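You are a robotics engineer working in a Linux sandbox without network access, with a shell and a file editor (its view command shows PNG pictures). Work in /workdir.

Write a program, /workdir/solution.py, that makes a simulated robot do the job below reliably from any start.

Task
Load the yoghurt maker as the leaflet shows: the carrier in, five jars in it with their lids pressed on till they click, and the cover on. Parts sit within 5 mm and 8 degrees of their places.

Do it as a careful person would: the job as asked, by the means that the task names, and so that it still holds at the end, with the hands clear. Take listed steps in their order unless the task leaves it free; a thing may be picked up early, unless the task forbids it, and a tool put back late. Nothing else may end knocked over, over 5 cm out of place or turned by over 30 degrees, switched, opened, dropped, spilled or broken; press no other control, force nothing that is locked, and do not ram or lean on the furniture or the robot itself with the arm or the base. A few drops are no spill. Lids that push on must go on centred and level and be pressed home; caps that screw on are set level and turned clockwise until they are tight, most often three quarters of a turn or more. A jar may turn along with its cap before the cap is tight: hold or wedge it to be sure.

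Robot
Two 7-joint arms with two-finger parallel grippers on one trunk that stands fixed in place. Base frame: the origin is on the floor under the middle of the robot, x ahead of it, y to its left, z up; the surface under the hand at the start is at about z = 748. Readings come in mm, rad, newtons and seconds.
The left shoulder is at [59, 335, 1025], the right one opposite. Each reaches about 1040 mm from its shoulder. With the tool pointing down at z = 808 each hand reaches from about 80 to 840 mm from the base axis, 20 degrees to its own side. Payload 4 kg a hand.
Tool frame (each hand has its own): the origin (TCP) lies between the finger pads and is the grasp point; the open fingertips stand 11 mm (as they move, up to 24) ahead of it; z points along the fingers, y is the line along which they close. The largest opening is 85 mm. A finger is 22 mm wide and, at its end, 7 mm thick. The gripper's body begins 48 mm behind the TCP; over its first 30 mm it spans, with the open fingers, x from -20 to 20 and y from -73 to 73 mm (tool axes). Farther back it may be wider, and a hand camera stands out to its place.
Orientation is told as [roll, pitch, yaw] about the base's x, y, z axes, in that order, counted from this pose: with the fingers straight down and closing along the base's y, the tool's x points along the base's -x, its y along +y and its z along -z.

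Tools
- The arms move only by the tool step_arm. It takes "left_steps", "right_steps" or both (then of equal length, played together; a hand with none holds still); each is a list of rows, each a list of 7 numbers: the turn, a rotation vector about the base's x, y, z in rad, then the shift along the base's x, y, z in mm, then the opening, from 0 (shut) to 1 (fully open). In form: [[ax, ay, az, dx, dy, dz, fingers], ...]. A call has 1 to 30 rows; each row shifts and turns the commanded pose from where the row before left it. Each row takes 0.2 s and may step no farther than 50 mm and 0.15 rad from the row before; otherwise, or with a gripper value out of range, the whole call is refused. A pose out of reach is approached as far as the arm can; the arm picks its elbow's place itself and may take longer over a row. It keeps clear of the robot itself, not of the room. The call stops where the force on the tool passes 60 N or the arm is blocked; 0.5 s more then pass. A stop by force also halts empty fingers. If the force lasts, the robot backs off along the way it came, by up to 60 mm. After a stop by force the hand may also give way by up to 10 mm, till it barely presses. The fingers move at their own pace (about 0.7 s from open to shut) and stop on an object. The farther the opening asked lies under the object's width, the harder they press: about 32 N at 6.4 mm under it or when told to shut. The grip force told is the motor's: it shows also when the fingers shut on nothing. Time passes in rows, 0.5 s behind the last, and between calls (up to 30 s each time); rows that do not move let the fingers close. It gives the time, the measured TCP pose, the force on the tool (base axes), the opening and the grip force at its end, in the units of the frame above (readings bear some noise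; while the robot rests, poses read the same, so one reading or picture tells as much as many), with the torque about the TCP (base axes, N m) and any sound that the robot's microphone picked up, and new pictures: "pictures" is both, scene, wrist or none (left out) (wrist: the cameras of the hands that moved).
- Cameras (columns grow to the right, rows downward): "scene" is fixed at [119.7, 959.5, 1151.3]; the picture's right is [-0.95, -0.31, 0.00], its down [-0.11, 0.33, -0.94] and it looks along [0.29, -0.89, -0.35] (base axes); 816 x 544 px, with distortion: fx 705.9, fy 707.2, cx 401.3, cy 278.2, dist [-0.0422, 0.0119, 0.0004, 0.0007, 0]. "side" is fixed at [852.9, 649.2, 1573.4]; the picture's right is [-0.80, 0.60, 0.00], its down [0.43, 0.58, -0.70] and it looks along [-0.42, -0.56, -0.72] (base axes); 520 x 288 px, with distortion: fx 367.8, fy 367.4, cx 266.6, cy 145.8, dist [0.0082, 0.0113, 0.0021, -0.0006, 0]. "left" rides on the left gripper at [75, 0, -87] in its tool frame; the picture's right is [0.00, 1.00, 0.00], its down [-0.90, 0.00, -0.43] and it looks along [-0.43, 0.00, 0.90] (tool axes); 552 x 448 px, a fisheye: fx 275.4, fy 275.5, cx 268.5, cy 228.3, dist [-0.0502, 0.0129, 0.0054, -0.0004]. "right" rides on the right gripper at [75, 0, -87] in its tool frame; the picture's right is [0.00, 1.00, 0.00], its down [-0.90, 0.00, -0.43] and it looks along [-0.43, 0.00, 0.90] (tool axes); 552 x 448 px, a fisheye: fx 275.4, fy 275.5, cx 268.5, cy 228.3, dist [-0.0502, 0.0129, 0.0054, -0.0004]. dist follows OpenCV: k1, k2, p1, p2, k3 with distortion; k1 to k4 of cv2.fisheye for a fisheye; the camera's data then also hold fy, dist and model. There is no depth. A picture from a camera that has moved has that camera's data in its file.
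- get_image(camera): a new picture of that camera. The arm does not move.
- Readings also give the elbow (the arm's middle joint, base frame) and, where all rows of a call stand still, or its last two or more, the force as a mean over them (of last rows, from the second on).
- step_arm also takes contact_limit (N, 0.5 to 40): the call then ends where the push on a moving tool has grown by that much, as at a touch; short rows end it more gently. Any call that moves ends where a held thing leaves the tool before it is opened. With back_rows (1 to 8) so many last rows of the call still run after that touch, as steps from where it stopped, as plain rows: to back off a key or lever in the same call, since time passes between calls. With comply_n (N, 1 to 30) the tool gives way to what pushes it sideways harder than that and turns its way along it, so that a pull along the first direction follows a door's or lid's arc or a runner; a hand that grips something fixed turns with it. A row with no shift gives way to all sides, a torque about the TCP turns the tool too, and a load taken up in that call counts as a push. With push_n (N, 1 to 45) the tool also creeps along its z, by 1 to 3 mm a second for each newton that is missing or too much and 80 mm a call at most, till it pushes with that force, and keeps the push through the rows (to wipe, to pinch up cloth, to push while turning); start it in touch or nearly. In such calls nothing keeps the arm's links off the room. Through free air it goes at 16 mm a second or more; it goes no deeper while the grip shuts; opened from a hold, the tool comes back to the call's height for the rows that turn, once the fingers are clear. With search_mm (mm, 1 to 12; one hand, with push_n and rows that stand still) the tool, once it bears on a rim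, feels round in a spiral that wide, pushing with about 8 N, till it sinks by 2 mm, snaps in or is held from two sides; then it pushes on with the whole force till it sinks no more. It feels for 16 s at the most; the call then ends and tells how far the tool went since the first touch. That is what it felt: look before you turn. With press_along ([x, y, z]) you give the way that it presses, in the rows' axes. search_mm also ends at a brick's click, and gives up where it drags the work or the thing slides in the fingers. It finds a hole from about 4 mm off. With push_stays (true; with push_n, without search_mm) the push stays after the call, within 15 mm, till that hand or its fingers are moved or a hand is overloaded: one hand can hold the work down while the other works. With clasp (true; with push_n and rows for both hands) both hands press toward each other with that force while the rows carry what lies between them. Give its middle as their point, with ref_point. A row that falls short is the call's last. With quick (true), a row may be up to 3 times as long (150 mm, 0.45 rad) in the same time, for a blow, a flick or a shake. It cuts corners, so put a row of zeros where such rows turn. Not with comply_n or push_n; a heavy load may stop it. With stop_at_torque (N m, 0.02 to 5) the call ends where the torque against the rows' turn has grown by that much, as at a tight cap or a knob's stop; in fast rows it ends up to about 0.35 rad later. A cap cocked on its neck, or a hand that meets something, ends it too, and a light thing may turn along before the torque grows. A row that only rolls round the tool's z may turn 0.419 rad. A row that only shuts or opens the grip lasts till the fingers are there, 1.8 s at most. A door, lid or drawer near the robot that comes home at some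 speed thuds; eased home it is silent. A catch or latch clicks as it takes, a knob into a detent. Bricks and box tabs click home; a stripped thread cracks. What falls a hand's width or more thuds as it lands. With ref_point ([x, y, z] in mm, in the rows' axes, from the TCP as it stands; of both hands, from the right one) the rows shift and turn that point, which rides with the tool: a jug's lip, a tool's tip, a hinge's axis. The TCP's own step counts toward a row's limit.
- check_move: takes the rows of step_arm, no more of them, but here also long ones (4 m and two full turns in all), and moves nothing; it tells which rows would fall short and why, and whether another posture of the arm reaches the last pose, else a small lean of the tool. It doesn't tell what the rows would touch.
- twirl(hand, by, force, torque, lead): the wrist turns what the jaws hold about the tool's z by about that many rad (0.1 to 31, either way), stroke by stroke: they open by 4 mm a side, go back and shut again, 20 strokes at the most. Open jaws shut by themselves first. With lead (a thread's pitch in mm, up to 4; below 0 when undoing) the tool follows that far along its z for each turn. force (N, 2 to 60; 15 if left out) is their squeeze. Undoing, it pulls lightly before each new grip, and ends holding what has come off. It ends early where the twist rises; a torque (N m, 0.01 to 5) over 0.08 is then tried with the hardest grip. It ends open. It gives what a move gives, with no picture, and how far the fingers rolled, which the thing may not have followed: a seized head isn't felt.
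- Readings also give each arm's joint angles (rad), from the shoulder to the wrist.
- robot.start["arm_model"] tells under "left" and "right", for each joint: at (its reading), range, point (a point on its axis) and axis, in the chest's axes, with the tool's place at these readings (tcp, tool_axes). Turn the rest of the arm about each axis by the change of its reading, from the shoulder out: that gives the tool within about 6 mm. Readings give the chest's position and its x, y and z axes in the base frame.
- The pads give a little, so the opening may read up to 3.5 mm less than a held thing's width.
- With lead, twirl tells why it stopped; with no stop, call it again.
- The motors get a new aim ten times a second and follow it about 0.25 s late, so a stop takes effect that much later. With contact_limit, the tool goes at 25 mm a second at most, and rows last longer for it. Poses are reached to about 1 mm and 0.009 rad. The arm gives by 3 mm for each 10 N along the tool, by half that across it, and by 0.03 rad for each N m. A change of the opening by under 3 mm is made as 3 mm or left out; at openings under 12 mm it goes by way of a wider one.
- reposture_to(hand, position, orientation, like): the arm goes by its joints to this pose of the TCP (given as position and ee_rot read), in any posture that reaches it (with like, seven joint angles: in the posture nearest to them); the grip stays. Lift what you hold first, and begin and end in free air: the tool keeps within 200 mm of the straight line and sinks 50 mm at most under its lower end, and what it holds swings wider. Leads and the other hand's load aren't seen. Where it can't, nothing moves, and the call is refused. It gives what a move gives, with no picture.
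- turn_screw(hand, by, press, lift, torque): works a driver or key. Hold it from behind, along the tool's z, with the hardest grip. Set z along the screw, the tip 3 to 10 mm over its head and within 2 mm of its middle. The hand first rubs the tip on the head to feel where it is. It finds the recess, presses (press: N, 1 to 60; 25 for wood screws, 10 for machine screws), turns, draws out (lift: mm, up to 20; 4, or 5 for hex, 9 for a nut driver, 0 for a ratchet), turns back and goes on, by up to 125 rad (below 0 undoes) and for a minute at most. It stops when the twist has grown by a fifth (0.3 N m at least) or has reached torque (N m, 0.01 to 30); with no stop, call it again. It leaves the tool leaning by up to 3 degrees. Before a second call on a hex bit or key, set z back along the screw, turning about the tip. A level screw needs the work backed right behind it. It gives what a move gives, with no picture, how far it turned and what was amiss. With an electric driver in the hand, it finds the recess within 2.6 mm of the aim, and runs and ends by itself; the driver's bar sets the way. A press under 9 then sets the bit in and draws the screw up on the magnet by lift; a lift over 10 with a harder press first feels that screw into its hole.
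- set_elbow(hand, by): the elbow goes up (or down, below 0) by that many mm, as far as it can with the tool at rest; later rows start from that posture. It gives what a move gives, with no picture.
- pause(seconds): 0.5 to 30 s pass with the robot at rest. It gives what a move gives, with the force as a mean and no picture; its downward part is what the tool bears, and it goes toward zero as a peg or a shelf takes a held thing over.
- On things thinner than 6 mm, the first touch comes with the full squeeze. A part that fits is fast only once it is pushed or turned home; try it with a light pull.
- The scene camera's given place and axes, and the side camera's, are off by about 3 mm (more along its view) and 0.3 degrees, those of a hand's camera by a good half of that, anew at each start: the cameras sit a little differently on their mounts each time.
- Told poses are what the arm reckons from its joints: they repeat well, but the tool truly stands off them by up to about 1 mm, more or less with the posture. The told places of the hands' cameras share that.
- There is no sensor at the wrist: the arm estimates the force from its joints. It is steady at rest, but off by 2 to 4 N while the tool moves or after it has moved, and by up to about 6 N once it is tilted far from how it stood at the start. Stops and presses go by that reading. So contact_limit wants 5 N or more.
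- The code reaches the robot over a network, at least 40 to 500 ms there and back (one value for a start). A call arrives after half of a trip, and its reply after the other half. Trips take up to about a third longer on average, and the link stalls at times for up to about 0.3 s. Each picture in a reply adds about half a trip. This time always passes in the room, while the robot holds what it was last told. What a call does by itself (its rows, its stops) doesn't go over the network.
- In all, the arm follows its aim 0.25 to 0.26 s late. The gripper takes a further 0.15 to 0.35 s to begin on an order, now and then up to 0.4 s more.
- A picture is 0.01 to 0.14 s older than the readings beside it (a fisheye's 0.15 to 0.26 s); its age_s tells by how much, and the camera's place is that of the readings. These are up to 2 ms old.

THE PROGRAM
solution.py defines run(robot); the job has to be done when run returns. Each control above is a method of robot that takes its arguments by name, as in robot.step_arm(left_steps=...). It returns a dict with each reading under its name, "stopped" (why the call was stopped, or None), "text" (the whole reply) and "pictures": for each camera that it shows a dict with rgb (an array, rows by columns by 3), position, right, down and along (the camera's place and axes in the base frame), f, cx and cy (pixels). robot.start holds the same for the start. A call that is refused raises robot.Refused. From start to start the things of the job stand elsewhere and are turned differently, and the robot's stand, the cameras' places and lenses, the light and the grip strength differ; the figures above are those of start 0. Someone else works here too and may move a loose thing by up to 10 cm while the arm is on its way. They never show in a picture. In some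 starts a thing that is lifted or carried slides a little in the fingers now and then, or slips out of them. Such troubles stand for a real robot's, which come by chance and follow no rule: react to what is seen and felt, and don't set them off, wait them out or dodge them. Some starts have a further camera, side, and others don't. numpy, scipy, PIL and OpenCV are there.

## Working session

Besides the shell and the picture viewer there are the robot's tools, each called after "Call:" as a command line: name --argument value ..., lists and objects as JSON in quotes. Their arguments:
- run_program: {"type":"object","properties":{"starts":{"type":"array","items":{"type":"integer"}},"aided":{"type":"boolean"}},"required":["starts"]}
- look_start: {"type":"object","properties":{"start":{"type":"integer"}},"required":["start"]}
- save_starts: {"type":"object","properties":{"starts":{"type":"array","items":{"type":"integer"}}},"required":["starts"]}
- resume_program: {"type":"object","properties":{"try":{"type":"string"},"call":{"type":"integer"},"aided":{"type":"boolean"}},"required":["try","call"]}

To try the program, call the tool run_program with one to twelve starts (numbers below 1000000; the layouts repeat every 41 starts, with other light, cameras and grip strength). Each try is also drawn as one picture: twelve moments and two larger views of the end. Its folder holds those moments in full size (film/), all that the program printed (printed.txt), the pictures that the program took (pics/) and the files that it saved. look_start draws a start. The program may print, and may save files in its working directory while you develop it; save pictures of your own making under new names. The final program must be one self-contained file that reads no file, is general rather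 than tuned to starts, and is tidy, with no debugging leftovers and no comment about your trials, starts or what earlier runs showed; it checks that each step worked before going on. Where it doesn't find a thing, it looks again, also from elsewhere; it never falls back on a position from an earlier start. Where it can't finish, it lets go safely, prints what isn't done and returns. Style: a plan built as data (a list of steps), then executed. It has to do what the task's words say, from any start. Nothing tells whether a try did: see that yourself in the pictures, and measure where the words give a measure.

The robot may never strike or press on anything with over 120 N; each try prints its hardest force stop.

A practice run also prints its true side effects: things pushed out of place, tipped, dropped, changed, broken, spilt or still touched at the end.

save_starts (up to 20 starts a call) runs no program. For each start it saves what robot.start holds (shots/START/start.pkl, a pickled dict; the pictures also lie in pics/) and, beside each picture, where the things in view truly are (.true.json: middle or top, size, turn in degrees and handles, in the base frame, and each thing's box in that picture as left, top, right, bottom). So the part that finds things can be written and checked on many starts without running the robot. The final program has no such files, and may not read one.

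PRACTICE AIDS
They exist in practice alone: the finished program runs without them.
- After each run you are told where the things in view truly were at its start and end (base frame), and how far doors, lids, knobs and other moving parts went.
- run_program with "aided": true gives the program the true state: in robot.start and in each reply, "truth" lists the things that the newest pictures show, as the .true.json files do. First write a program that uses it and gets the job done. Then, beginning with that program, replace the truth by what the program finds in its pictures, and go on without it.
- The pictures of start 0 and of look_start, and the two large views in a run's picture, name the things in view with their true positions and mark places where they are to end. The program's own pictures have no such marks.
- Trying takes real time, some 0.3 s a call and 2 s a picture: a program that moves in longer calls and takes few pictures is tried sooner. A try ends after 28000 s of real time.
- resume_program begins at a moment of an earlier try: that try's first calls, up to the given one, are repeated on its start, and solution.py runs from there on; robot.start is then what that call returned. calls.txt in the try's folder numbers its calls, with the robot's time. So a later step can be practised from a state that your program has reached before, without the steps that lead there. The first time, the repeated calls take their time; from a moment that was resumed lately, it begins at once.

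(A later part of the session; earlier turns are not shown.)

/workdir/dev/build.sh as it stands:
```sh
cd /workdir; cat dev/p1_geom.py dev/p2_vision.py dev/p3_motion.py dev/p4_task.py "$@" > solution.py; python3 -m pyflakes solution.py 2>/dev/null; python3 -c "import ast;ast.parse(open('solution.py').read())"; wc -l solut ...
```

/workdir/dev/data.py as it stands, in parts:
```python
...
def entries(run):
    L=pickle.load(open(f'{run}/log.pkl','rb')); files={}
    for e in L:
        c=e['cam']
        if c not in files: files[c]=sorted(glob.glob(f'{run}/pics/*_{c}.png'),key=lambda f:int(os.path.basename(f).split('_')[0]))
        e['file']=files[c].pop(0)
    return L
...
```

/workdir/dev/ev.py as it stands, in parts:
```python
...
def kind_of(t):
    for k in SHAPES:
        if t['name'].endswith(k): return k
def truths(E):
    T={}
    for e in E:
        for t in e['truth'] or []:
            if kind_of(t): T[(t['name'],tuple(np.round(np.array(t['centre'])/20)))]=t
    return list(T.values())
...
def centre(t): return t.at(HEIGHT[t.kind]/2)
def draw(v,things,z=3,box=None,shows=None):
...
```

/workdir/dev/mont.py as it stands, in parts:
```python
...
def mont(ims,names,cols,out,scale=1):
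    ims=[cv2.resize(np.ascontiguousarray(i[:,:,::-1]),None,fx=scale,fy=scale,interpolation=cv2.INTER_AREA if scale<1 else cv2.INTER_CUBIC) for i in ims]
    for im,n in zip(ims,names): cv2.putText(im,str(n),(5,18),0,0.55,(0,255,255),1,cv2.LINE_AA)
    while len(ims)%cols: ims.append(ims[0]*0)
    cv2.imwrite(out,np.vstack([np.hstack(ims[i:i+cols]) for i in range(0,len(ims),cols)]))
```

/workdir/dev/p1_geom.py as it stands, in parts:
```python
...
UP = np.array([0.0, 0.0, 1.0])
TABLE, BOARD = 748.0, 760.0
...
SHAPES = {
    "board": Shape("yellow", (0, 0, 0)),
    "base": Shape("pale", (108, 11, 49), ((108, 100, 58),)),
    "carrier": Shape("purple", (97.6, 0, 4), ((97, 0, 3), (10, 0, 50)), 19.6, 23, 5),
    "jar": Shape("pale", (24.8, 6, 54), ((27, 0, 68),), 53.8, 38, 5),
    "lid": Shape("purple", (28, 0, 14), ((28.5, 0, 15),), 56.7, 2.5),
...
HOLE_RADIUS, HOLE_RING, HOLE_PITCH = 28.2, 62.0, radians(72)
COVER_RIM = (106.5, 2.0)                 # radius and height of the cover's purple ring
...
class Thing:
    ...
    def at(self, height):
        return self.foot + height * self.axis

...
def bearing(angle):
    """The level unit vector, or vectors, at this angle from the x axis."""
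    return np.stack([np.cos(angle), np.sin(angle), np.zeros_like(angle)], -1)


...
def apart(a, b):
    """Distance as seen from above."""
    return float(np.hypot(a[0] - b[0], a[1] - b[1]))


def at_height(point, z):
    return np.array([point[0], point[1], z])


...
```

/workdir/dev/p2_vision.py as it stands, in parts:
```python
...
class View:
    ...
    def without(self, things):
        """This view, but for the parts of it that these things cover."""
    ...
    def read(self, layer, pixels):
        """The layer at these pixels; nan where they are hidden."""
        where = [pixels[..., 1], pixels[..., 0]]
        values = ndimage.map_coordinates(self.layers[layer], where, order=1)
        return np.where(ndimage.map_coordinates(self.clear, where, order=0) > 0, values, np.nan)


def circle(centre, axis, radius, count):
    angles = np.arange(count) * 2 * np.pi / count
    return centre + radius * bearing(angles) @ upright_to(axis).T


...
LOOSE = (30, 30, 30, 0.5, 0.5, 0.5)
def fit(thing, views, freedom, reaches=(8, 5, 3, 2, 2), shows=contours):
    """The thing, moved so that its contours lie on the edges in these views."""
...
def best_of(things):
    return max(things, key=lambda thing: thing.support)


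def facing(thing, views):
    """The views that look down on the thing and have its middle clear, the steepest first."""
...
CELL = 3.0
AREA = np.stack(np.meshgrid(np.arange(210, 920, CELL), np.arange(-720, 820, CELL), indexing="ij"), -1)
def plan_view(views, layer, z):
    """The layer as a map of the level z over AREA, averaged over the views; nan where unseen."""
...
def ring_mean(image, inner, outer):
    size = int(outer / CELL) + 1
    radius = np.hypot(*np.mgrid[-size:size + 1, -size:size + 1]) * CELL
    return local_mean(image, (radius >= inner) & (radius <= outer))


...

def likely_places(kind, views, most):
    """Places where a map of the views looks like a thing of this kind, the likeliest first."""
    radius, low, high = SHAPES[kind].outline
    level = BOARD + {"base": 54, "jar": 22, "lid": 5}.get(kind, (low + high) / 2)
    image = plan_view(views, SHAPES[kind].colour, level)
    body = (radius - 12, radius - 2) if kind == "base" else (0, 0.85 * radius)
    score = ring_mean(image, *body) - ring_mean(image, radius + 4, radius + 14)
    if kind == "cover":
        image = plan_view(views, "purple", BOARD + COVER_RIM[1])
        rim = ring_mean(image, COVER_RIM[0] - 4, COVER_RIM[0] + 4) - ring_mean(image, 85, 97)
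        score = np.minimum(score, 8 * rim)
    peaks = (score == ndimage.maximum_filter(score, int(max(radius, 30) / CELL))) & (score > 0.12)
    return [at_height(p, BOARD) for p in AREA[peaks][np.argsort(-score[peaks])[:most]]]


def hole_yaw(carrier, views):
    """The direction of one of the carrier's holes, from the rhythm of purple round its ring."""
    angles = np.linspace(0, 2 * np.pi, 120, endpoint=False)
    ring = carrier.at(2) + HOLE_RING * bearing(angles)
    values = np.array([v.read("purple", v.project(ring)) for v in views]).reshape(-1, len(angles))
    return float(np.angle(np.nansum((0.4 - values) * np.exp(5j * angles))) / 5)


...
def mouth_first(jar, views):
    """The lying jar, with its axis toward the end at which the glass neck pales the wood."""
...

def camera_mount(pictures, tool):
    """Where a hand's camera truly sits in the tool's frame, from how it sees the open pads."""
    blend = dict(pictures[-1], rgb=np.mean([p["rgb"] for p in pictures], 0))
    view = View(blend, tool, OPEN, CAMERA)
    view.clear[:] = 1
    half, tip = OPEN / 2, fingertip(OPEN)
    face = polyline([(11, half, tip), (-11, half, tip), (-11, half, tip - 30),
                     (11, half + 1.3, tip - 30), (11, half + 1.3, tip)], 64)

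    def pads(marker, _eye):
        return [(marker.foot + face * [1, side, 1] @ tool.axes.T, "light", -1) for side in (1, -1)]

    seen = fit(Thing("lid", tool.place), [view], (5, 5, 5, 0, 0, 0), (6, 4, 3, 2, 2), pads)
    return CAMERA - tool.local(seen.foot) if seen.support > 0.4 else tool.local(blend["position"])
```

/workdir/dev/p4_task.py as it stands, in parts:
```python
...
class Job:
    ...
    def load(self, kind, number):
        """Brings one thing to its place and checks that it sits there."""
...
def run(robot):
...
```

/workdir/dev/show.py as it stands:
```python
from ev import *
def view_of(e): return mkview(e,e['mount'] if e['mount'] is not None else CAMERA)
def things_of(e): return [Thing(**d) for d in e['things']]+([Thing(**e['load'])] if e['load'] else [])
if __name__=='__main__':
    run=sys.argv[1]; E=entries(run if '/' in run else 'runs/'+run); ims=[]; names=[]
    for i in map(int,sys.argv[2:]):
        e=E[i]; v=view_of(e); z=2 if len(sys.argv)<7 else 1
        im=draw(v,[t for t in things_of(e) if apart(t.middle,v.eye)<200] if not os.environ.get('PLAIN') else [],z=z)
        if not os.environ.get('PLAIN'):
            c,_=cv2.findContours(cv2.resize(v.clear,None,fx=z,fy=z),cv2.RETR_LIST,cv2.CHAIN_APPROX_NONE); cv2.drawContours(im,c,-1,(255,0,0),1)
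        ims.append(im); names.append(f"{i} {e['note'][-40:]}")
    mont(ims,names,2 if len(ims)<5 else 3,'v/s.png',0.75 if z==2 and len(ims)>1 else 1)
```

Call:
run_program --starts '[22,23,24,25,27,28,29,30]' --aided true

```text
start 22: the program ran to its end; ended at 944 s after 534 calls; force stops 0; side effects: none; picture: runs/013_start22/film.png
truly, at the start (base frame, mm): yoghurt maker base middle [635.0, 113.0, 789.0], turned -90.0 degrees; jar carrier middle [630.0, -165.0, 785.0], turned 95.0 degrees; yoghurt jar middle [541.0, 560.0, 787.0], turned -79.0 degrees; yoghurt jar middle [450.0, 501.0, 794.0], turned 149.0 degrees; yoghurt jar middle [463.0, 319.0, 794.0], turned -90.0 degrees; yoghurt jar middle [463.0, 236.0, 794.0], turned -90.0 degrees; yoghurt jar middle [463.0, 153.0, 794.0], turned -90.0 degrees; maker cover middle [635.0, 378.0, 801.0], turned -90.0 degrees; yoghurt lid middle [463.0, 71.0, 767.0], turned -90.0 degrees; yoghurt lid middle [463.0, -12.0, 767.0], turned -90.0 degrees; yoghurt lid middle [463.0, -95.0, 767.0], turned -90.0 degrees; yoghurt lid middle [479.0, -188.0, 767.0], turned 7.0 degrees; yoghurt lid middle [514.0, -327.0, 762.0], turned 36.0 degrees; bamboo board middle [585.0, 113.0, 754.0], turned -90.0 degrees
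truly, at the end (base frame, mm): yoghurt maker base middle [635.0, 113.0, 789.0], turned -90.0 degrees; jar carrier middle [635.0, 115.0, 827.0], turned 123.0 degrees; yoghurt jar middle [619.0, 176.0, 816.0], turned -160.0 degrees; yoghurt jar middle [686.0, 151.0, 816.0], turned 138.0 degrees; yoghurt jar middle [614.0, 57.0, 816.0], turned -126.0 degrees; yoghurt jar middle [584.0, 114.0, 827.0], turned -83.0 degrees; yoghurt jar middle [684.0, 77.0, 816.0], turned -65.0 degrees; maker cover middle [635.0, 378.0, 801.0], turned -90.0 degrees; yoghurt lid middle [463.0, 71.0, 767.0], turned -90.0 degrees; yoghurt lid middle [463.0, -12.0, 767.0], turned -90.0 degrees; yoghurt lid middle [463.0, -95.0, 767.0], turned -90.0 degrees; yoghurt lid middle [479.0, -188.0, 767.0], turned 7.0 degrees; yoghurt lid middle [514.0, -327.0, 762.0], turned 35.0 degrees
jar 3 in: it slipped out of the fingers
jar 3 in: the jar does not go into its place
jar 5 in: no jar is in sight
jar 5 in: no jar is in sight
jar 5 in: no jar is in sight
jar 5 in: no jar is in sight
jar 5 in: no jar is in sight
jar 5 in: no jar is in sight
Not done: jar 5 in; lid 1 pressed on; lid 2 pressed on; lid 3 pressed on; lid 4 pressed on; lid 5 pressed on; cover on; hands clear

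start 23: the program ran to its end; ended at 1328 s after 768 calls; force stops 0; side effects: yoghurt jar was dropped, not set down; yoghurt jar was dropped, not set down; yoghurt jar was dropped, not set down; picture: runs/013_start23/film.png
truly, at the start (base frame, mm): yoghurt maker base middle [540.0, 90.0, 789.0], turned -90.0 degrees; jar carrier middle [547.0, -282.0, 785.0], turned -168.0 degrees; yoghurt jar middle [355.0, 470.0, 794.0], turned -157.0 degrees; yoghurt jar middle [343.0, 558.0, 782.0], turned 117.0 degrees; yoghurt jar middle [351.0, 306.0, 794.0], turned 102.0 degrees; yoghurt jar middle [361.0, 153.0, 794.0], turned -96.0 degrees; yoghurt jar middle [341.0, 41.0, 794.0], turned -75.0 degrees; maker cover middle [550.0, 453.0, 801.0], turned 107.0 degrees; yoghurt lid middle [514.0, -81.0, 767.0], turned -48.0 degrees; yoghurt lid middle [368.0, -35.0, 767.0], turned -90.0 degrees; yoghurt lid middle [368.0, -118.0, 767.0], turned -90.0 degrees; yoghurt lid middle [606.0, -78.0, 767.0], turned 98.0 degrees; yoghurt lid middle [369.0, -262.0, 767.0], turned -19.0 degrees; bamboo board middle [490.0, 90.0, 754.0], turned -90.0 degrees
truly, at the end (base frame, mm): yoghurt maker base middle [541.0, 91.0, 789.0], turned -90.0 degrees; jar carrier middle [541.0, 91.0, 827.0], turned -161.0 degrees; yoghurt jar middle [523.0, 30.0, 816.0], turned 156.0 degrees; yoghurt jar middle [479.0, 89.0, 816.0], turned -72.0 degrees; yoghurt jar middle [520.0, 148.0, 816.0], turned 125.0 degrees; yoghurt jar middle [592.0, 56.0, 816.0], turned 169.0 degrees; yoghurt jar middle [589.0, 129.0, 816.0], turned -55.0 degrees; maker cover middle [553.0, 456.0, 801.0], turned 107.0 degrees; yoghurt lid middle [589.0, 129.0, 848.0], turned -24.0 degrees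; yoghurt lid middle [523.0, 30.0, 848.0], turned -27.0 degrees; yoghurt lid middle [592.0, 56.0, 848.0], turned -65.0 degrees; yoghurt lid middle [556.0, 58.0, 863.0], turned 51.0 degrees; yoghurt lid middle [520.0, 148.0, 848.0], turned -102.0 degrees
jar 1 in: it slipped out of the fingers
jar 2 in: it slipped out of the fingers
jar 4 in: it slipped out of the fingers
jar 4 in: it slipped out of the fingers
lid 3 pressed on: it slipped out of the fingers
lid 4 pressed on: it slipped out of the fingers
lid 5 pressed on: no lid is in sight
lid 5 pressed on: no lid is in sight
lid 5 pressed on: no lid is in sight
lid 5 pressed on: no lid is in sight
lid 5 pressed on: no lid is in sight
lid 5 pressed on: no lid is in sight
Not done: lid 5 pressed on; cover on; hands clear

start 24: the program ran to its end; ended at 471 s after 240 calls; force stops 0; side effects: none; picture: runs/013_start24/film.png
truly, at the start (base frame, mm): yoghurt maker base middle [686.0, 144.0, 789.0], turned -90.0 degrees; jar carrier middle [719.0, -87.0, 785.0], turned -91.0 degrees; yoghurt jar middle [598.0, 593.0, 787.0], turned 21.0 degrees; yoghurt jar middle [488.0, 533.0, 794.0], turned -103.0 degrees; yoghurt jar middle [515.0, 351.0, 794.0], turned -90.0 degrees; yoghurt jar middle [479.0, 266.0, 794.0], turned 45.0 degrees; yoghurt jar middle [495.0, 183.0, 794.0], turned -179.0 degrees; maker cover middle [688.0, 409.0, 801.0], turned -90.0 degrees; yoghurt lid middle [514.0, 103.0, 767.0], turned -90.0 degrees; yoghurt lid middle [513.0, 20.0, 767.0], turned -90.0 degrees; yoghurt lid middle [480.0, -62.0, 767.0], turned 95.0 degrees; yoghurt lid middle [472.0, -151.0, 767.0], turned -44.0 degrees; yoghurt lid middle [479.0, -275.0, 764.0], turned -174.0 degrees;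 bamboo board middle [636.0, 144.0, 754.0], turned -90.0 degrees
truly, at the end (base frame, mm): yoghurt maker base middle [686.0, 144.0, 789.0], turned -90.0 degrees; jar carrier middle [714.0, -32.0, 816.0], turned -94.0 degrees; yoghurt jar middle [598.0, 593.0, 787.0], turned 21.0 degrees; yoghurt jar middle [488.0, 533.0, 794.0], turned -103.0 degrees; yoghurt jar middle [515.0, 351.0, 794.0], turned -90.0 degrees; yoghurt jar middle [479.0, 266.0, 794.0], turned 45.0 degrees; yoghurt jar middle [495.0, 183.0, 794.0], turned -179.0 degrees; maker cover middle [688.0, 409.0, 801.0], turned -90.0 degrees; yoghurt lid middle [514.0, 103.0, 767.0], turned -90.0 degrees; yoghurt lid middle [513.0, 20.0, 767.0], turned -90.0 degrees; yoghurt lid middle [480.0, -62.0, 767.0], turned 95.0 degrees; yoghurt lid middle [472.0, -151.0, 767.0], turned -44.0 degrees; yoghurt lid middle [479.0, -275.0, 764.0], turned -174.0 degrees
carrier in: it slipped out of the fingers
carrier in: no carrier is in sight
carrier in: no carrier is in sight
carrier in: no carrier is in sight
carrier in: no carrier is in sight
carrier in: no carrier is in sight
Not done: carrier in; jar 1 in; jar 2 in; jar 3 in; jar 4 in; jar 5 in; lid 1 pressed on; lid 2 pressed on; lid 3 pressed on; lid 4 pressed on; lid 5 pressed on; cover on; hands clear

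start 25: the program ran to its end; ended at 1253 s after 567 calls; force stops 0; side effects: none; picture: runs/013_start25/film.png
truly, at the start (base frame, mm): yoghurt maker base middle [693.0, 185.0, 789.0], turned -91.0 degrees; jar carrier middle [695.0, -70.0, 785.0], turned -91.0 degrees; yoghurt jar middle [561.0, 636.0, 787.0], turned -35.0 degrees; yoghurt jar middle [524.0, 476.0, 794.0], turned -91.0 degrees; yoghurt jar middle [523.0, 393.0, 794.0], turned -91.0 degrees; yoghurt jar middle [522.0, 310.0, 794.0], turned -91.0 degrees; yoghurt jar middle [522.0, 227.0, 794.0], turned -91.0 degrees; maker cover middle [696.0, 450.0, 801.0], turned -91.0 degrees; yoghurt lid middle [496.0, 149.0, 767.0], turned -105.0 degrees; yoghurt lid middle [530.0, 61.0, 767.0], turned 158.0 degrees; yoghurt lid middle [519.0, -21.0, 767.0], turned -91.0 degrees; yoghurt lid middle [536.0, -100.0, 767.0], turned -25.0 degrees; yoghurt lid middle [614.0, -231.0, 767.0], turned 149.0 degrees; bamboo board middle [643.0, 186.0, 754.0], turned -91.0 degrees
truly, at the end (base frame, mm): yoghurt maker base middle [693.0, 185.0, 789.0], turned -91.0 degrees; jar carrier middle [693.0, 186.0, 827.0], turned -90.0 degrees; yoghurt jar middle [675.0, 247.0, 816.0], turned -129.0 degrees; yoghurt jar middle [744.0, 151.0, 816.0], turned -158.0 degrees; yoghurt jar middle [674.0, 126.0, 816.0], turned 1.0 degrees; yoghurt jar middle [623.0, 195.0, 827.0], turned -94.0 degrees; yoghurt jar middle [743.0, 222.0, 816.0], turned -7.0 degrees; maker cover middle [696.0, 450.0, 801.0], turned -91.0 degrees; yoghurt lid middle [496.0, 149.0, 767.0], turned -105.0 degrees; yoghurt lid middle [530.0, 61.0, 767.0], turned 158.0 degrees; yoghurt lid middle [519.0, -21.0, 767.0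], turned -91.0 degrees; yoghurt lid middle [536.0, -100.0, 767.0], turned -25.0 degrees; yoghurt lid middle [614.0, -231.0, 767.0], turned 149.0 degrees
jar 1 in: it slipped out of the fingers
jar 2 in: it slipped out of the fingers
jar 3 in: it slipped out of the fingers
jar 3 in: it slipped out of the fingers
jar 5 in: no jar is in sight
jar 5 in: no jar is in sight
jar 5 in: no jar is in sight
jar 5 in: no jar is in sight
jar 5 in: no jar is in sight
jar 5 in: no jar is in sight
Not done: jar 5 in; lid 1 pressed on; lid 2 pressed on; lid 3 pressed on; lid 4 pressed on; lid 5 pressed on; cover on; hands clear

start 27: the program ran to its end; ended at 443 s after 240 calls; force stops 0; side effects: none; picture: runs/013_start27/film.png
truly, at the start (base frame, mm): yoghurt maker base middle [583.0, 74.0, 789.0], turned -91.0 degrees; jar carrier middle [592.0, -284.0, 785.0], turned 21.0 degrees; yoghurt jar middle [389.0, 385.0, 794.0], turned 60.0 degrees; yoghurt jar middle [433.0, 551.0, 782.0], turned -73.0 degrees; yoghurt jar middle [414.0, 283.0, 794.0], turned -91.0 degrees; yoghurt jar middle [424.0, 205.0, 794.0], turned -20.0 degrees; yoghurt jar middle [411.0, 117.0, 794.0], turned -91.0 degrees; maker cover middle [587.0, 339.0, 801.0], turned -91.0 degrees; yoghurt lid middle [363.0, 28.0, 767.0], turned -131.0 degrees; yoghurt lid middle [491.0, -101.0, 767.0], turned 28.0 degrees; yoghurt lid middle [372.0, -128.0, 767.0], turned -67.0 degrees; yoghurt lid middle [406.0, -214.0, 767.0], turned -91.0 degrees; yoghurt lid middle [379.0, -371.0, 755.0], turned -157.0 degrees; bamboo board middle [533.0, 75.0, 754.0], turned -91.0 degrees
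truly, at the end (base frame, mm): yoghurt maker base middle [583.0, 74.0, 789.0], turned -91.0 degrees; jar carrier middle [589.0, -130.0, 793.0], turned 37.0 degrees; yoghurt jar middle [389.0, 385.0, 794.0], turned 60.0 degrees; yoghurt jar middle [433.0, 551.0, 782.0], turned -73.0 degrees; yoghurt jar middle [414.0, 283.0, 794.0], turned -91.0 degrees; yoghurt jar middle [424.0, 205.0, 794.0], turned -20.0 degrees; yoghurt jar middle [411.0, 117.0, 794.0], turned -91.0 degrees; maker cover middle [587.0, 339.0, 801.0], turned -91.0 degrees; yoghurt lid middle [363.0, 28.0, 767.0], turned -131.0 degrees; yoghurt lid middle [491.0, -101.0, 767.0], turned 28.0 degrees; yoghurt lid middle [372.0, -128.0, 767.0], turned -67.0 degrees; yoghurt lid middle [406.0, -214.0, 767.0], turned -91.0 degrees; yoghurt lid middle [379.0, -371.0, 755.0], turned -157.0 degrees
carrier in: it slipped out of the fingers
carrier in: no carrier is in sight
carrier in: no carrier is in sight
carrier in: no carrier is in sight
carrier in: no carrier is in sight
carrier in: no carrier is in sight
Not done: carrier in; jar 1 in; jar 2 in; jar 3 in; jar 4 in; jar 5 in; lid 1 pressed on; lid 2 pressed on; lid 3 pressed on; lid 4 pressed on; lid 5 pressed on; cover on; hands clear

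start 28: the program ran to its end; ended at 1053 s after 550 calls; force stops 0; side effects: none; picture: runs/013_start28/film.png
truly, at the start (base frame, mm): yoghurt maker base middle [736.0, -27.0, 789.0], turned -89.0 degrees; jar carrier middle [747.0, -282.0, 785.0], turned -89.0 degrees; yoghurt jar middle [514.0, 424.0, 782.0], turned 38.0 degrees; yoghurt jar middle [628.0, 445.0, 774.0], turned 176.0 degrees; yoghurt jar middle [536.0, 178.0, 794.0], turned -77.0 degrees; yoghurt jar middle [567.0, 270.0, 794.0], turned -175.0 degrees; yoghurt jar middle [563.0, 9.0, 794.0], turned -89.0 degrees; maker cover middle [729.0, 238.0, 801.0], turned -89.0 degrees; yoghurt lid middle [565.0, -73.0, 767.0], turned -89.0 degrees; yoghurt lid middle [567.0, -156.0, 767.0], turned -89.0 degrees; yoghurt lid middle [569.0, -239.0, 767.0], turned -89.0 degrees; yoghurt lid middle [689.0, -442.0, 767.0], turned -74.0 degrees; yoghurt lid middle [531.0, -354.0, 767.0], turned 28.0 degrees; bamboo board middle [686.0, -28.0, 754.0], turned -89.0 degrees
truly, at the end (base frame, mm): yoghurt maker base middle [736.0, -27.0, 789.0], turned -89.0 degrees; jar carrier middle [737.0, -29.0, 827.0], turned -88.0 degrees; yoghurt jar middle [786.0, 10.0, 816.0], turned 29.0 degrees; yoghurt jar middle [721.0, -90.0, 816.0], turned 16.0 degrees; yoghurt jar middle [696.0, 13.0, 833.0], turned -173.0 degrees; yoghurt jar middle [838.0, 141.0, 787.0], turned 17.0 degrees; yoghurt jar middle [789.0, -64.0, 816.0], turned -87.0 degrees; maker cover middle [713.0, 295.0, 801.0], turned -89.0 degrees; yoghurt lid middle [565.0, -73.0, 767.0], turned -89.0 degrees; yoghurt lid middle [567.0, -156.0, 767.0], turned -89.0 degrees; yoghurt lid middle [569.0, -239.0, 767.0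], turned -89.0 degrees; yoghurt lid middle [689.0, -442.0, 767.0], turned -74.0 degrees; yoghurt lid middle [531.0, -354.0, 767.0], turned 28.0 degrees
jar 1 in: it slipped out of the fingers
jar 2 in: it slipped out of the fingers
jar 4 in: there is no way to hold the jar
jar 4 in: there is no way to hold the jar
jar 4 in: there is no way to hold the jar
jar 4 in: there is no way to hold the jar
jar 4 in: there is no way to hold the jar
jar 4 in: there is no way to hold the jar
Not done: jar 4 in; jar 5 in; lid 1 pressed on; lid 2 pressed on; lid 3 pressed on; lid 4 pressed on; lid 5 pressed on; cover on; hands clear

start 29: the program ran to its end; ended at 1485 s after 854 calls; force stops 0; side effects: none; picture: runs/013_start29/film.png
truly, at the start (base frame, mm): yoghurt maker base middle [736.0, 8.0, 789.0], turned -91.0 degrees; jar carrier middle [738.0, -247.0, 785.0], turned -91.0 degrees; yoghurt jar middle [547.0, 457.0, 788.0], turned -134.0 degrees; yoghurt jar middle [591.0, 368.0, 794.0], turned 179.0 degrees; yoghurt jar middle [646.0, 459.0, 787.0], turned -84.0 degrees; yoghurt jar middle [537.0, 175.0, 794.0], turned -6.0 degrees; yoghurt jar middle [565.0, 50.0, 794.0], turned -91.0 degrees; maker cover middle [753.0, 256.0, 801.0], turned 6.0 degrees; yoghurt lid middle [564.0, -32.0, 767.0], turned -91.0 degrees; yoghurt lid middle [563.0, -115.0, 767.0], turned -91.0 degrees; yoghurt lid middle [526.0, -235.0, 767.0], turned 99.0 degrees; yoghurt lid middle [564.0, -327.0, 767.0], turned -146.0 degrees; yoghurt lid middle [612.0, -436.0, 762.0], turned 111.0 degrees; bamboo board middle [686.0, 9.0, 754.0], turned -91.0 degrees
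truly, at the end (base frame, mm): yoghurt maker base middle [736.0, 8.0, 789.0], turned -91.0 degrees; jar carrier middle [736.0, 10.0, 827.0], turned -91.0 degrees; yoghurt jar middle [675.0, 11.0, 816.0], turned 170.0 degrees; yoghurt jar middle [717.0, -50.0, 816.0], turned -165.0 degrees; yoghurt jar middle [718.0, 70.0, 816.0], turned -175.0 degrees; yoghurt jar middle [786.0, 44.0, 816.0], turned -19.0 degrees; yoghurt jar middle [784.0, -29.0, 816.0], turned -79.0 degrees; maker cover middle [747.0, 153.0, 847.0], turned -2.0 degrees; yoghurt lid middle [784.0, -29.0, 848.0], turned -55.0 degrees; yoghurt lid middle [786.0, 44.0, 848.0], turned -66.0 degrees; yoghurt lid middle [717.0, -50.0, 848.0], turned 40.0 degrees; yoghurt lid middle [718.0, 70.0, 848.0], turned -143.0 degrees; yoghurt lid middle [675.0, 11.0, 848.0], turned 148.0 degrees
carrier in: it slipped out of the fingers
jar 3 in: it slipped out of the fingers
jar 4 in: the jar is not where it was
lid 1 pressed on: it slipped out of the fingers
lid 2 pressed on: it slipped out of the fingers
lid 3 pressed on: it slipped out of the fingers
lid 5 pressed on: it slipped out of the fingers
cover on: it slipped out of the fingers
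cover on: no cover is in sight
cover on: no cover is in sight
cover on: no cover is in sight
cover on: no cover is in sight
cover on: no cover is in sight
Not done: cover on; hands clear

start 30: the program ran to its end; ended at 988 s after 534 calls; force stops 0; side effects: yoghurt jar on the floor; picture: runs/013_start30/film.png
truly, at the start (base frame, mm): yoghurt maker base middle [539.0, 161.0, 789.0], turned -90.0 degrees; jar carrier middle [538.0, -195.0, 785.0], turned 1.0 degrees; yoghurt jar middle [415.0, 607.0, 788.0], turned 15.0 degrees; yoghurt jar middle [356.0, 497.0, 794.0], turned -78.0 degrees; yoghurt jar middle [369.0, 368.0, 794.0], turned -90.0 degrees; yoghurt jar middle [368.0, 285.0, 794.0], turned -90.0 degrees; yoghurt jar middle [368.0, 202.0, 794.0], turned -90.0 degrees; maker cover middle [541.0, 426.0, 801.0], turned -90.0 degrees; yoghurt lid middle [331.0, -185.0, 767.0], turned 23.0 degrees; yoghurt lid middle [319.0, 35.0, 767.0], turned 29.0 degrees; yoghurt lid middle [357.0, -65.0, 767.0], turned -81.0 degrees; yoghurt lid middle [387.0, -326.0, 755.0], turned 96.0 degrees; yoghurt lid middle [491.0, 1.0, 767.0], turned 149.0 degrees; bamboo board middle [489.0, 161.0, 754.0], turned -90.0 degrees
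truly, at the end (base frame, mm): yoghurt maker base middle [539.0, 161.0, 789.0], turned -90.0 degrees; jar carrier middle [539.0, 161.0, 827.0], turned 53.0 degrees; yoghurt jar middle [519.0, 101.0, 816.0], turned 81.0 degrees; yoghurt jar middle [589.0, 196.0, 816.0], turned -139.0 degrees; yoghurt jar middle [521.0, 221.0, 816.0], turned 131.0 degrees; yoghurt jar middle [589.0, 124.0, 816.0], turned 149.0 degrees; yoghurt jar middle [454.0, 25.0, 27.0], turned -50.0 degrees; maker cover middle [541.0, 426.0, 801.0], turned -90.0 degrees; yoghurt lid middle [331.0, -185.0, 767.0], turned 23.0 degrees; yoghurt lid middle [319.0, 35.0, 767.0], turned 29.0 degrees; yoghurt lid middle [357.0, -65.0, 767.0], turned -81.0 degrees; yoghurt lid middle [387.0, -326.0, 755.0], turned 96.0 degrees; yoghurt lid middle [491.0, 1.0, 767.0], turned 149.0 degrees
jar 1 in: it slipped out of the fingers
jar 3 in: it slipped out of the fingers
jar 4 in: the jar is not where it was
jar 5 in: no jar is in sight
jar 5 in: no jar is in sight
jar 5 in: no jar is in sight
jar 5 in: no jar is in sight
jar 5 in: no jar is in sight
jar 5 in: no jar is in sight
Not done: jar 5 in; lid 1 pressed on; lid 2 pressed on; lid 3 pressed on; lid 4 pressed on; lid 5 pressed on; cover on; hands clear
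```

```bash
cd /workdir && sh dev/build.sh >/dev/null; grep -H "DROP" runs/013_*/dev.txt | sed 's/runs.013_start//; s/.dev.txt: *DROP//; s/\.0//g' | tr -d "'(),"; cat > dev/ends.py <<'E'
from show import *
ims=[];names=[]
for a in sys.argv[1:]:
    E=entries('runs/'+a); S=[e for e in E if 'scan' in e['note']][-18:]
    t=[t for t in truths(S) if kind_of(t)=='base'][0]; c=np.array(t['centre'])
    v=min([view_of(e) for e in S],key=lambda v:apart(v.eye,c)); ims.append(draw(v,[],z=2,box=(c,150))); names.append(a)
mont(ims,names,4,'v/s.png',0.65)
E
python3 dev/ends.py 013_start{22,23,24,25,27,28,29,30}
```

```text
22 jar share 0.46 [584 105 827] 53 from base 51
23 jar share 0.23 [413 48 794] 0 from base 133
23 jar share 0.42 [368 391 787] 90 from base 347
23 jar share 0.64 [453 198 794] 0 from base 139
23 lid share 0.25 [403 -22 767] 0 from base 176
23 lid share 0.71 [556 58 863] 0 from base 35
24 carrier share 0.48 [714 -32 816] 20 from base 178
25 jar share 08 [561 445 794] 0 from base 291
25 jar share 0.30 [609 294 794] 0 from base 137
25 jar share 0.62 [645 168 841] 0 from base 51
27 carrier share 0.47 [589 -130 793] 5 from base 204
28 jar share 0.78 [701 23 833] 93 from base 62
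28 jar share 0.78 [696 13 833] 91 from base 58
29 carrier share 08 [736 -218 785] 0 from base 226
29 jar share 0.47 [627 133 794] 0 from base 166
29 lid share 0.22 [611 -250 767] 0 from base 286
29 lid share 0.40 [669 -128 767] 0 from base 151
29 lid share 0.45 [615 -149 767] 0 from base 198
29 lid share 0.12 [611 -303 767] 0 from base 335
29 cover share 0.38 [747 153 847] 29 from base 145
30 jar share 0.18 [350 232 787] 90 from base 202
30 jar share 09 [393 363 794] 0 from base 250
```

View /workdir/v/s.png

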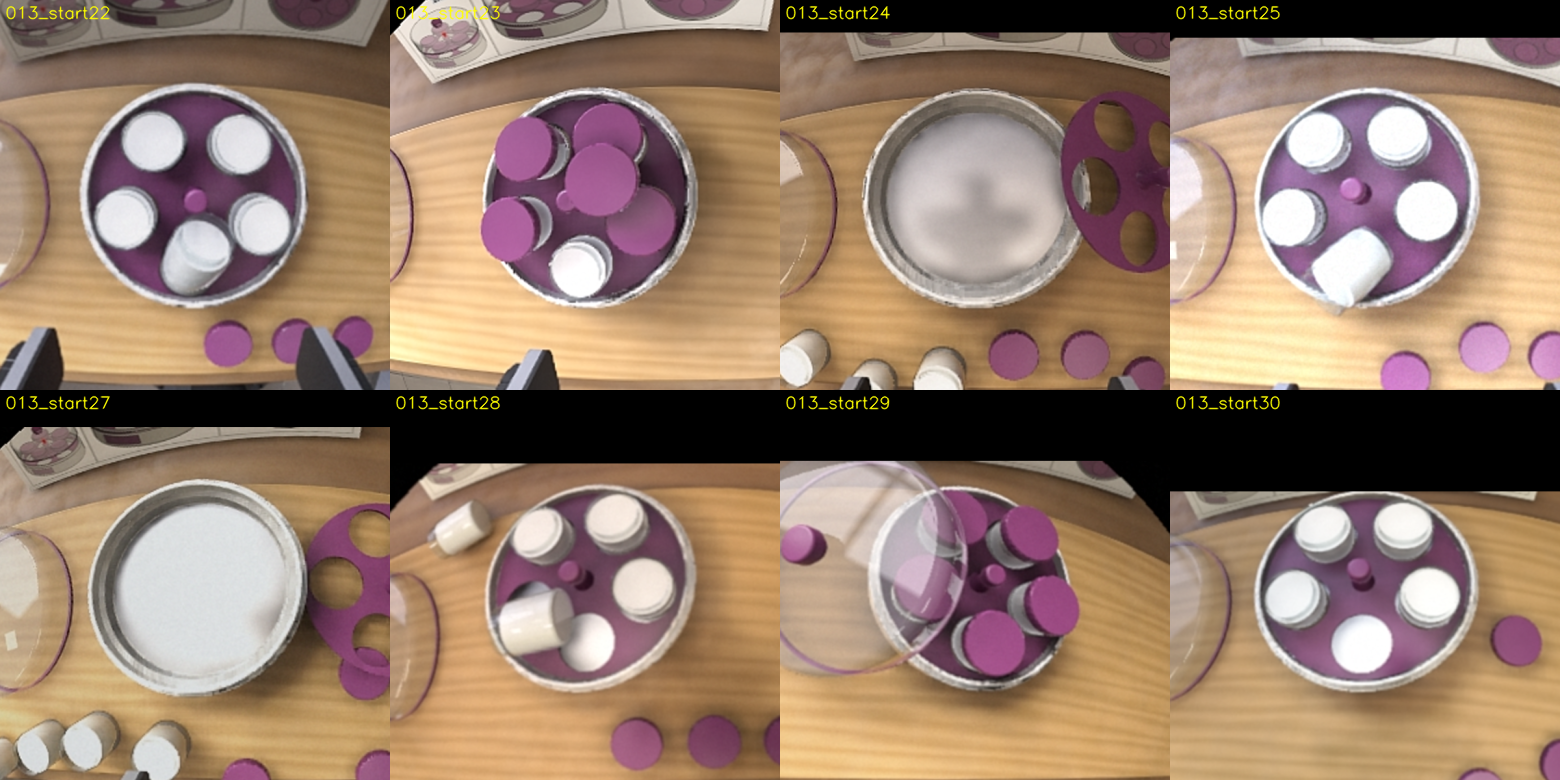

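```bash
cd /workdir && grep -v "^    #" runs/013_start30/dev.txt | sed -n '/STEP jar 1/,/STEP jar 5/p' | grep -v "stock lid\|stock c\|stock base\|free_hands\|recover\| load$\|782\] s0\|fit confirm<load\|seat\|let go" | cut -c1-120 | head -42; echo; grep -v "^    #" runs/013_start28/dev.txt | sed -n '/STEP jar 1/,/STEP jar 5/p' | grep "take jar\|DROP\|exam\|775\]\|787\]\|!!" | cut -c1-120 | head -24
```

```text
STEP jar 1 in #66
 take jar right lean 26 take 108 give 47 merit 14.3 from [366 202 760] to [591 197 782]
  fit confirm<take jar pic28 s0.63 moved [1.4 0.5 0.0] err [-0.4 0.7 0.0] tilt 0/0
  fit confirm<take jar pic29 s0.58 moved [-0.2 0.0 0.0] err [-0.6 0.7 0.0] tilt 0/0
  DROP jar share 0.18 ([350.0, 232.0, 787.0], 90, 'from base', 202)
  !! note: it slipped out of the fingers
  stock jar [354 497 760] s0.79 err [-1.7 0.1 0.0] tilt 0/0
  stock jar [367 367 760] s0.71 err [-1.5 -0.6 0.0] tilt 0/0
  stock jar [383 219 787] s0.70 err [1.7 -0.0 0.0] tilt 90/90
  stock jar [368 285 760] s0.58 err [-0.5 -0.3 0.0] tilt 0/0
  stock jar [414 599 755] s0.83 err [-0.8 1.1 0.0] tilt 16/17
  stock jar [355 497 760] s0.78 err [-1.5 0.0 0.0] tilt 0/0
  stock jar [367 368 760] s0.71 err [-1.5 -0.3 0.0] tilt 0/0
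  stock jar [327 243 787] s0.70 err [8.5 -2.7 0.0] tilt 90/90
  stock jar [367 285 760] s0.62 err [-0.8 0.1 0.0] tilt 0/0
STEP jar 1 in #124
 take jar left lean 10 take 96 give 35 merit 11.7 from [355 497 760] to [590 196 782]
  fit confirm<take jar pic50 s0.74 moved [0.9 -0.7 0.0] err [-0.6 -0.7 0.0] tilt 0/0
  fit confirm<take jar pic51 s0.69 moved [0.2 0.2 0.0] err [-0.4 -0.5 0.0] tilt 0/0
STEP jar 2 in #146
 take jar left lean 10 take 72 give -49 merit 7.1 from [367 285 760] to [588 124 782]
  fit confirm<take jar pic54 s0.75 moved [0.5 -1.2 0.0] err [-0.3 -1.1 0.0] tilt 0/0
  fit confirm<take jar pic55 s0.65 moved [0.1 0.5 0.0] err [-0.1 -0.6 0.0] tilt 0/0
STEP jar 3 in #169
 take jar left lean 18 take 84 give -61 merit 5.9 from [367 368 760] to [521 220 782]
  fit confirm<take jar pic58 s0.81 moved [0.7 -1.0 0.0] err [-0.8 -1.3 0.0] tilt 0/0
  fit confirm<take jar pic59 s0.72 moved [0.4 0.5 0.0] err [-0.4 -0.8 0.0] tilt 0/0
  DROP jar share 0.09 ([393.0, 363.0, 794.0], 0, 'from base', 250)
  !! note: it slipped out of the fingers
  stock jar [327 243 787] s0.77 err [7.7 -3.0 0.0] tilt 90/90
  stock jar [392 363 760] s0.69 err [-0.6 -0.3 0.0] tilt 0/0
  stock jar [384 621 775] s0.45 err [3.3 14.6 -13.0] tilt 90/17
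STEP jar 3 in #205
 take jar left lean 10 take 72 give -61 merit 11.0 from [392 363 760] to [521 221 782]
  fit confirm<take jar pic70 s0.84 moved [0.8 -0.4 0.0] err [0.2 -0.7 0.0] tilt 0/0
  fit confirm<take jar pic71 s0.73 moved [0.3 0.4 0.0] err [0.5 -0.3 0.0] tilt 0/0
STEP jar 4 in #227
  examined jar [-0.92 0.40 0.00] err [2.0 -0.5 0.0] tilt 90/90
 take jar left lean -90 take 12 give -87 merit 10.2 from [383 218 787] to [352 78 787]
  fit confirm<take jar pic76 s0.69 moved [-2.3 1.4 0.0] err [-0.3 0.9 0.0] tilt 90/90
  fit confirm<take jar pic77 s0.42 moved [2.2 -1.3 0.0] err [1.9 -0.4 0.0] tilt 90/90
 set_down

 take jar left lean 38 take 24 give -34 merit 14.3 from [536 179 760] to [788 -61 782]
  fit confirm<take jar pic18 s0.83 moved [-0.6 -0.2 0.0] err [-0.5 0.4 0.0] tilt 0/0
  fit confirm<take jar pic19 s0.62 moved [-0.1 0.4 0.0] err [-0.6 0.8 0.0] tilt 0/0
  DROP jar share 0.78 ([701.0, 23.0, 833.0], 93, 'from base', 62)
  !! note: it slipped out of the fingers
  !! seat: it slipped out of the fingers
  stock jar [626 411 775] s0.67 err [0.5 0.0 1.0] tilt 90/90
  stock jar [626 411 775] s0.67 err [0.3 -0.2 1.0] tilt 90/90
 take jar left lean 38 take -36 give -34 merit 14.3 from [564 8 760] to [789 -64 782]
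  fit confirm<take jar pic40 s0.89 moved [-0.3 1.0 0.0] err [0.3 0.5 0.0] tilt 0/0
  fit confirm<take jar pic41 s0.70 moved [-0.7 -0.5 0.0] err [-0.4 -0.1 0.0] tilt 0/0
 take jar left lean 32 take -36 give -46 merit 4.6 from [567 270 760] to [786 9 782]
  fit confirm<take jar pic44 s0.84 moved [-0.0 -0.1 0.0] err [-0.2 -0.1 0.0] tilt 0/0
  fit confirm<take jar pic45 s0.50 moved [0.1 0.6 0.0] err [-0.0 0.5 0.0] tilt 0/0
  DROP jar share 0.78 ([696.0, 13.0, 833.0], 91, 'from base', 58)
  !! note: it slipped out of the fingers
  !! seat: it slipped out of the fingers
  stock jar [849 107 787] s0.70 err [1.2 -1.4 0.0] tilt 90/90
  stock jar [626 411 775] s0.67 err [0.4 0.1 1.0] tilt 90/90
  stock jar [849 107 787] s0.72 err [1.1 -1.7 0.0] tilt 90/90
  stock jar [626 411 775] s0.69 err [0.3 -0.1 1.0] tilt 90/90
  examined jar [0.00 0.00 1.00] err [0.0 0.0 0.0] tilt 0/0
 take jar left lean 38 take -36 give -36 merit 13.7 from [514 424 748] to [692 -209 760]
  fit confirm<take jar pic69 s0.79 moved [0.3 -0.1 0.0] err [0.3 -0.1 0.0] tilt 0/0
```

```bash
cd /workdir && python3 - <<'E'
import re,glob
for f in sorted(glob.glob('runs/01[0123]_start*/dev.txt')):
    take=None; mode=None
    for l in open(f):
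        if l.startswith(' take '): take=l.strip()
        if l.strip() in('seat','set_down'): mode=l.strip()
        m=re.match(r'  let go at \[(.*)\]',l)
        if m and mode=='set_down' and 'jar' in take:
            z=float(m[1].split()[2]); lean=int(take.split()[4])
            if abs(lean)>50 or z>761.5: print(f[5:-8],take[9:],z)
E
sed -n '/lean -90/,/STEP jar 4/p' runs/013_start30/dev.txt | sed -n '12,24p' | sed 's/q\[[^]]*\]//' | cut -c1-140
```

```text
010_start9 left lean 62 take 69 give -24 merit 14.4 from [630 535 775] to [610 453 760] 760.1
011_start10 left lean 10 take -61 give 49 merit 6.4 from [347 454 760] to [588 129 782] 772.8
011_start6 left lean 18 take 48 give -60 merit 13.8 from [471 419 760] to [623 178 782] 766.7
011_start6 left lean 62 take 72 give -36 merit 10.4 from [559 559 775] to [511 479 760] 761.2
012_start13 left lean 62 take 72 give -36 merit 9.6 from [513 541 775] to [473 453 760] 761.2
012_start14 left lean 10 take -1 give -36 merit 14.3 from [413 517 756] to [417 442 760] 762.2
012_start17 left lean 62 take 65 give -48 merit 12.9 from [652 354 775] to [611 262 760] 760.5
012_start19 left lean 62 take 68 give 60 merit 14.3 from [561 584 775] to [578 496 760] 760.3
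012_start20 left lean 18 take 35 give -24 merit 14.4 from [533 446 755] to [501 367 760] 761.8
013_start23 left lean -90 take 33 give -99 merit 6.3 from [401 389 787] to [354 186 787] 791.8
013_start23 left lean 62 take 58 give -72 merit 14.3 from [356 187 787] to [449 -149 760] 760.3
013_start28 left lean 62 take 62 give -48 merit 13.2 from [626 411 775] to [559 328 760] 761.0
013_start30 left lean -90 take 12 give -87 merit 10.2 from [383 218 787] to [352 78 787] 787.3
    #245 t472 step l n14  [375.8 98.1 923.8] F[2 2 -2] gap 53.6   
    #246 t477 step l n21 {'contact_limit': 10} [375.1 98.6 818.7] F[1 1 -2] gap 53.6   
    #247 t480 step l n14 {'contact_limit': 7} [375.1 98.2 799.3] F[1 2 -2] gap 53.6  stopped in row 13 (left hand): CONTACT 
    #248 t482 step l n5 {'contact_limit': 7} [375.1 98.1 799.3] F[2 2 -1] gap 53.6  stopped in row 4 (left hand): CONTACT 
  let go at [352.0 78.2 787.3]
    #249 t483 step l n1  [375.1 98.2 799.2] F[2 2 -2] gap 62.7   
    #250 t485 step l n4  [374.8 98.9 913.4] F[2 2 -2] gap 62.7   
    #251 t486 step l n1  [374.8 98.9 913.2] F[2 2 -2] gap 84.8   thud
    #252 t492 step l n27  [364.6 675.1 900.3] F[1 0 -0] gap 84.8   
    #254 t494 step l n5  [456.4 591.0 899.6] F[-1 1 1] gap 84.8   
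    #256 t496 step l n5  [339.5 511.4 900.1] F[2 -0 0] gap 84.8   
    #258 t500 step l n13  [311.7 547.0 900.4] F[0 -1 0] gap 84.8   
  examined jar [0.00 0.29 0.96] err [-0.4 -0.8 0.4] tilt 17/17
```

```bash
cd /workdir && python3 - <<'E'
import pickle,numpy as np,re,glob
s=pickle.load(open('shots/0/start.pkl','rb')); print(np.round(s['arm_model']['left']['range'],2).tolist())
Q=np.array([[float(x) for x in m.split()] for f in glob.glob('runs/01[123]_*/dev.txt') for m in re.findall(r' step .* q\[([^]]*)\]',open(f).read())])
print(Q.min(0),Q.max(0))
E
```

```text
[[-3.05, 3.05], [-2.2, 2.2], [-3.05, 3.05], [0.03, 2.53], [-3.05, 3.05], [-2.04, 2.04], [-3.05, 3.05]]
[-2.  -0.3 -2.2  0.7 -2.3 -1.7 -2.9] [3.1 1.5 3.1 2.3 3.1 1.9 2.6]
```

```bash
cd /workdir && python3 - <<'E'
def sub(f,a,b):
    s=open(f).read(); assert s.count(a)==1,(f,a,s.count(a)); open(f,'w').write(s.replace(a,b))
v='dev/p2_vision.py'
s=open(v).read(); a=s.index('def likely_places('); b=s.index('def hole_yaw(')
s=s[:a]+'''def likely_places(kind, views, most, lift=0):
    """Places where the views look like a thing of this kind, so far above the board; the best first."""
    radius, low, high = SHAPES[kind].outline
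    level = BOARD + lift + {"base": 54, "jar": 22, "lid": 5}.get(kind, (low + high) / 2)
    image = plan_view(views, SHAPES[kind].colour, level)
    body = (radius - 12, radius - 2) if kind == "base" else (0, 0.85 * radius)
    score = ring_mean(image, *body) - ring_mean(image, radius + 4, radius + 14)
    if kind == "cover" and not lift:
        image = plan_view(views, "purple", BOARD + COVER_RIM[1])
        rim = ring_mean(image, COVER_RIM[0] - 4, COVER_RIM[0] + 4) - ring_mean(image, 85, 97)
        score = np.minimum(score, 8 * rim)
    peaks = (score == ndimage.maximum_filter(score, int(max(radius, 30) / CELL))) & (score > 0.12)
    return [at_height(p, BOARD + lift) for p in AREA[peaks][np.argsort(-score[peaks])[:most]]]


'''+s[b:]
s=s.replace('''    ring = carrier.at(2) + HOLE_RING * bearing(angles)
''','''    ring = circle(carrier.at(2), carrier.axis, HOLE_RING, len(angles))
''')
s=s.replace('''def camera_mount(''','''def leanings(step, most):
    """Unit vectors that spread evenly from the vertical to so many degrees off it."""
    return [np.cos(tilt) * UP + np.sin(tilt) * bearing(angle)
            for tilt in np.radians(np.arange(0, most + 1, step))
            for angle in np.linspace(0, 2 * np.pi, round(360 * np.sin(tilt) / step) or 1, endpoint=False)]


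def tumbled(thing, views):
    """The best fit of the thing near its place, whatever it rests on and however it leans."""
    views, guesses = facing(thing, views), []
    for axis in leanings(*((12, 36) if thing.wide else (30, 90 if thing.kind == "jar" else 60))):
        guess = Thing(thing.kind, thing.foot, axis)
        guess.foot = guess.foot + thing.middle - guess.middle
        guess.yaw = hole_yaw(guess, views) if thing.kind == "carrier" else 0.0
        guesses.append(fit(guess, views[:4], LOOSE, (12, 8, 5)))
    guesses.sort(key=lambda guess: -guess.support)
    found = best_of(fit(guess, views, LOOSE, (5, 3, 2)) for guess in guesses[:3])
    return mouth_first(found, views) if found.lying else found


def camera_mount(''')
open(v,'w').write(s)
E
cat > dev/t19.py <<'E'
# strays in the last survey of injection runs
from show import *
import glob
from multiprocessing import Pool
def cases(run):
  E=entries(run); sc=[i for i,e in enumerate(E) if 'scan' in e['note']]
  S=[E[sc[-1]]]; i=sc[-1]-1
  while 'scan' in E[i]['note'] and len(S)<18 and not (len(S)>8 and abs(S[-1]['state']['left_position'][0]-380)<5 and abs(S[-1]['state']['left_position'][1]-450)<5): S.append(E[i]); i-=1
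  V=[view_of(e) for e in S]; known=things_of(S[0]); T=truths(S)
  strays=[t for t in T if min([np.linalg.norm(centre(k)-t['centre']) for k in known if k.kind==kind_of(t)],default=99)>15]
  return V,known,strays
def one(run):
  V,known,strays=cases(run); out=[]
  for t in strays:
    k=kind_of(t); t0=time.time(); out.append(f"{run[5:]} {k} {t['centre']} tilt {t['tilt']} views {len(V)}")
    W=[v.without([x for x in known if not x.wide]) for v in V] if k!='lid' else V
    for lift in (15,45,75,100):
      for p in likely_places(k,W,12,lift):
        g=Thing(k,p)
        if any(apart(g.middle,o.middle)<20 for o in known if o.kind==k): continue
        d=np.linalg.norm(centre(g)-t['centre'])
        if d<50:
          f=tumbled(g,W); out.append(f"   lift {lift} d {d:.0f} -> err {(centre(f)-t['centre']).round(1)} tilt {np.degrees(f.tilt):.0f} s {f.support:.2f}")
    out.append(f'   t {time.time()-t0:.0f}')
  return out
if __name__=='__main__':
  for r in Pool(2).map(one,sorted(glob.glob(sys.argv[1]))): print(*r,sep='\n')
E
python3 dev/t19.py 'runs/013_*'
```

```text
multiprocessing.pool.RemoteTraceback: 
"""
Traceback (most recent call last):
  File "/workdir/dev/t19.py", line 21, in one
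    d=np.linalg.norm(centre(g)-t['centre'])
                     ~~~~~~^^^
  File "/workdir/dev/ev.py", line 22, in centre
    def centre(t): return t.at(HEIGHT[t.kind]/2)
                               ~~~~~~^^^^^^^^
KeyError: 'board'
"""

The above exception was the direct cause of the following exception:

Traceback (most recent call last):
  File "/workdir/dev/t19.py", line 27, in <module>
    for r in Pool(2).map(one,sorted(glob.glob(sys.argv[1]))): print(*r,sep='\n')
             ~~~~~~~~~~~^^^^^^^^^^^^^^^^^^^^^^^^^^^^^^^^^^^^
KeyError: 'board'
```

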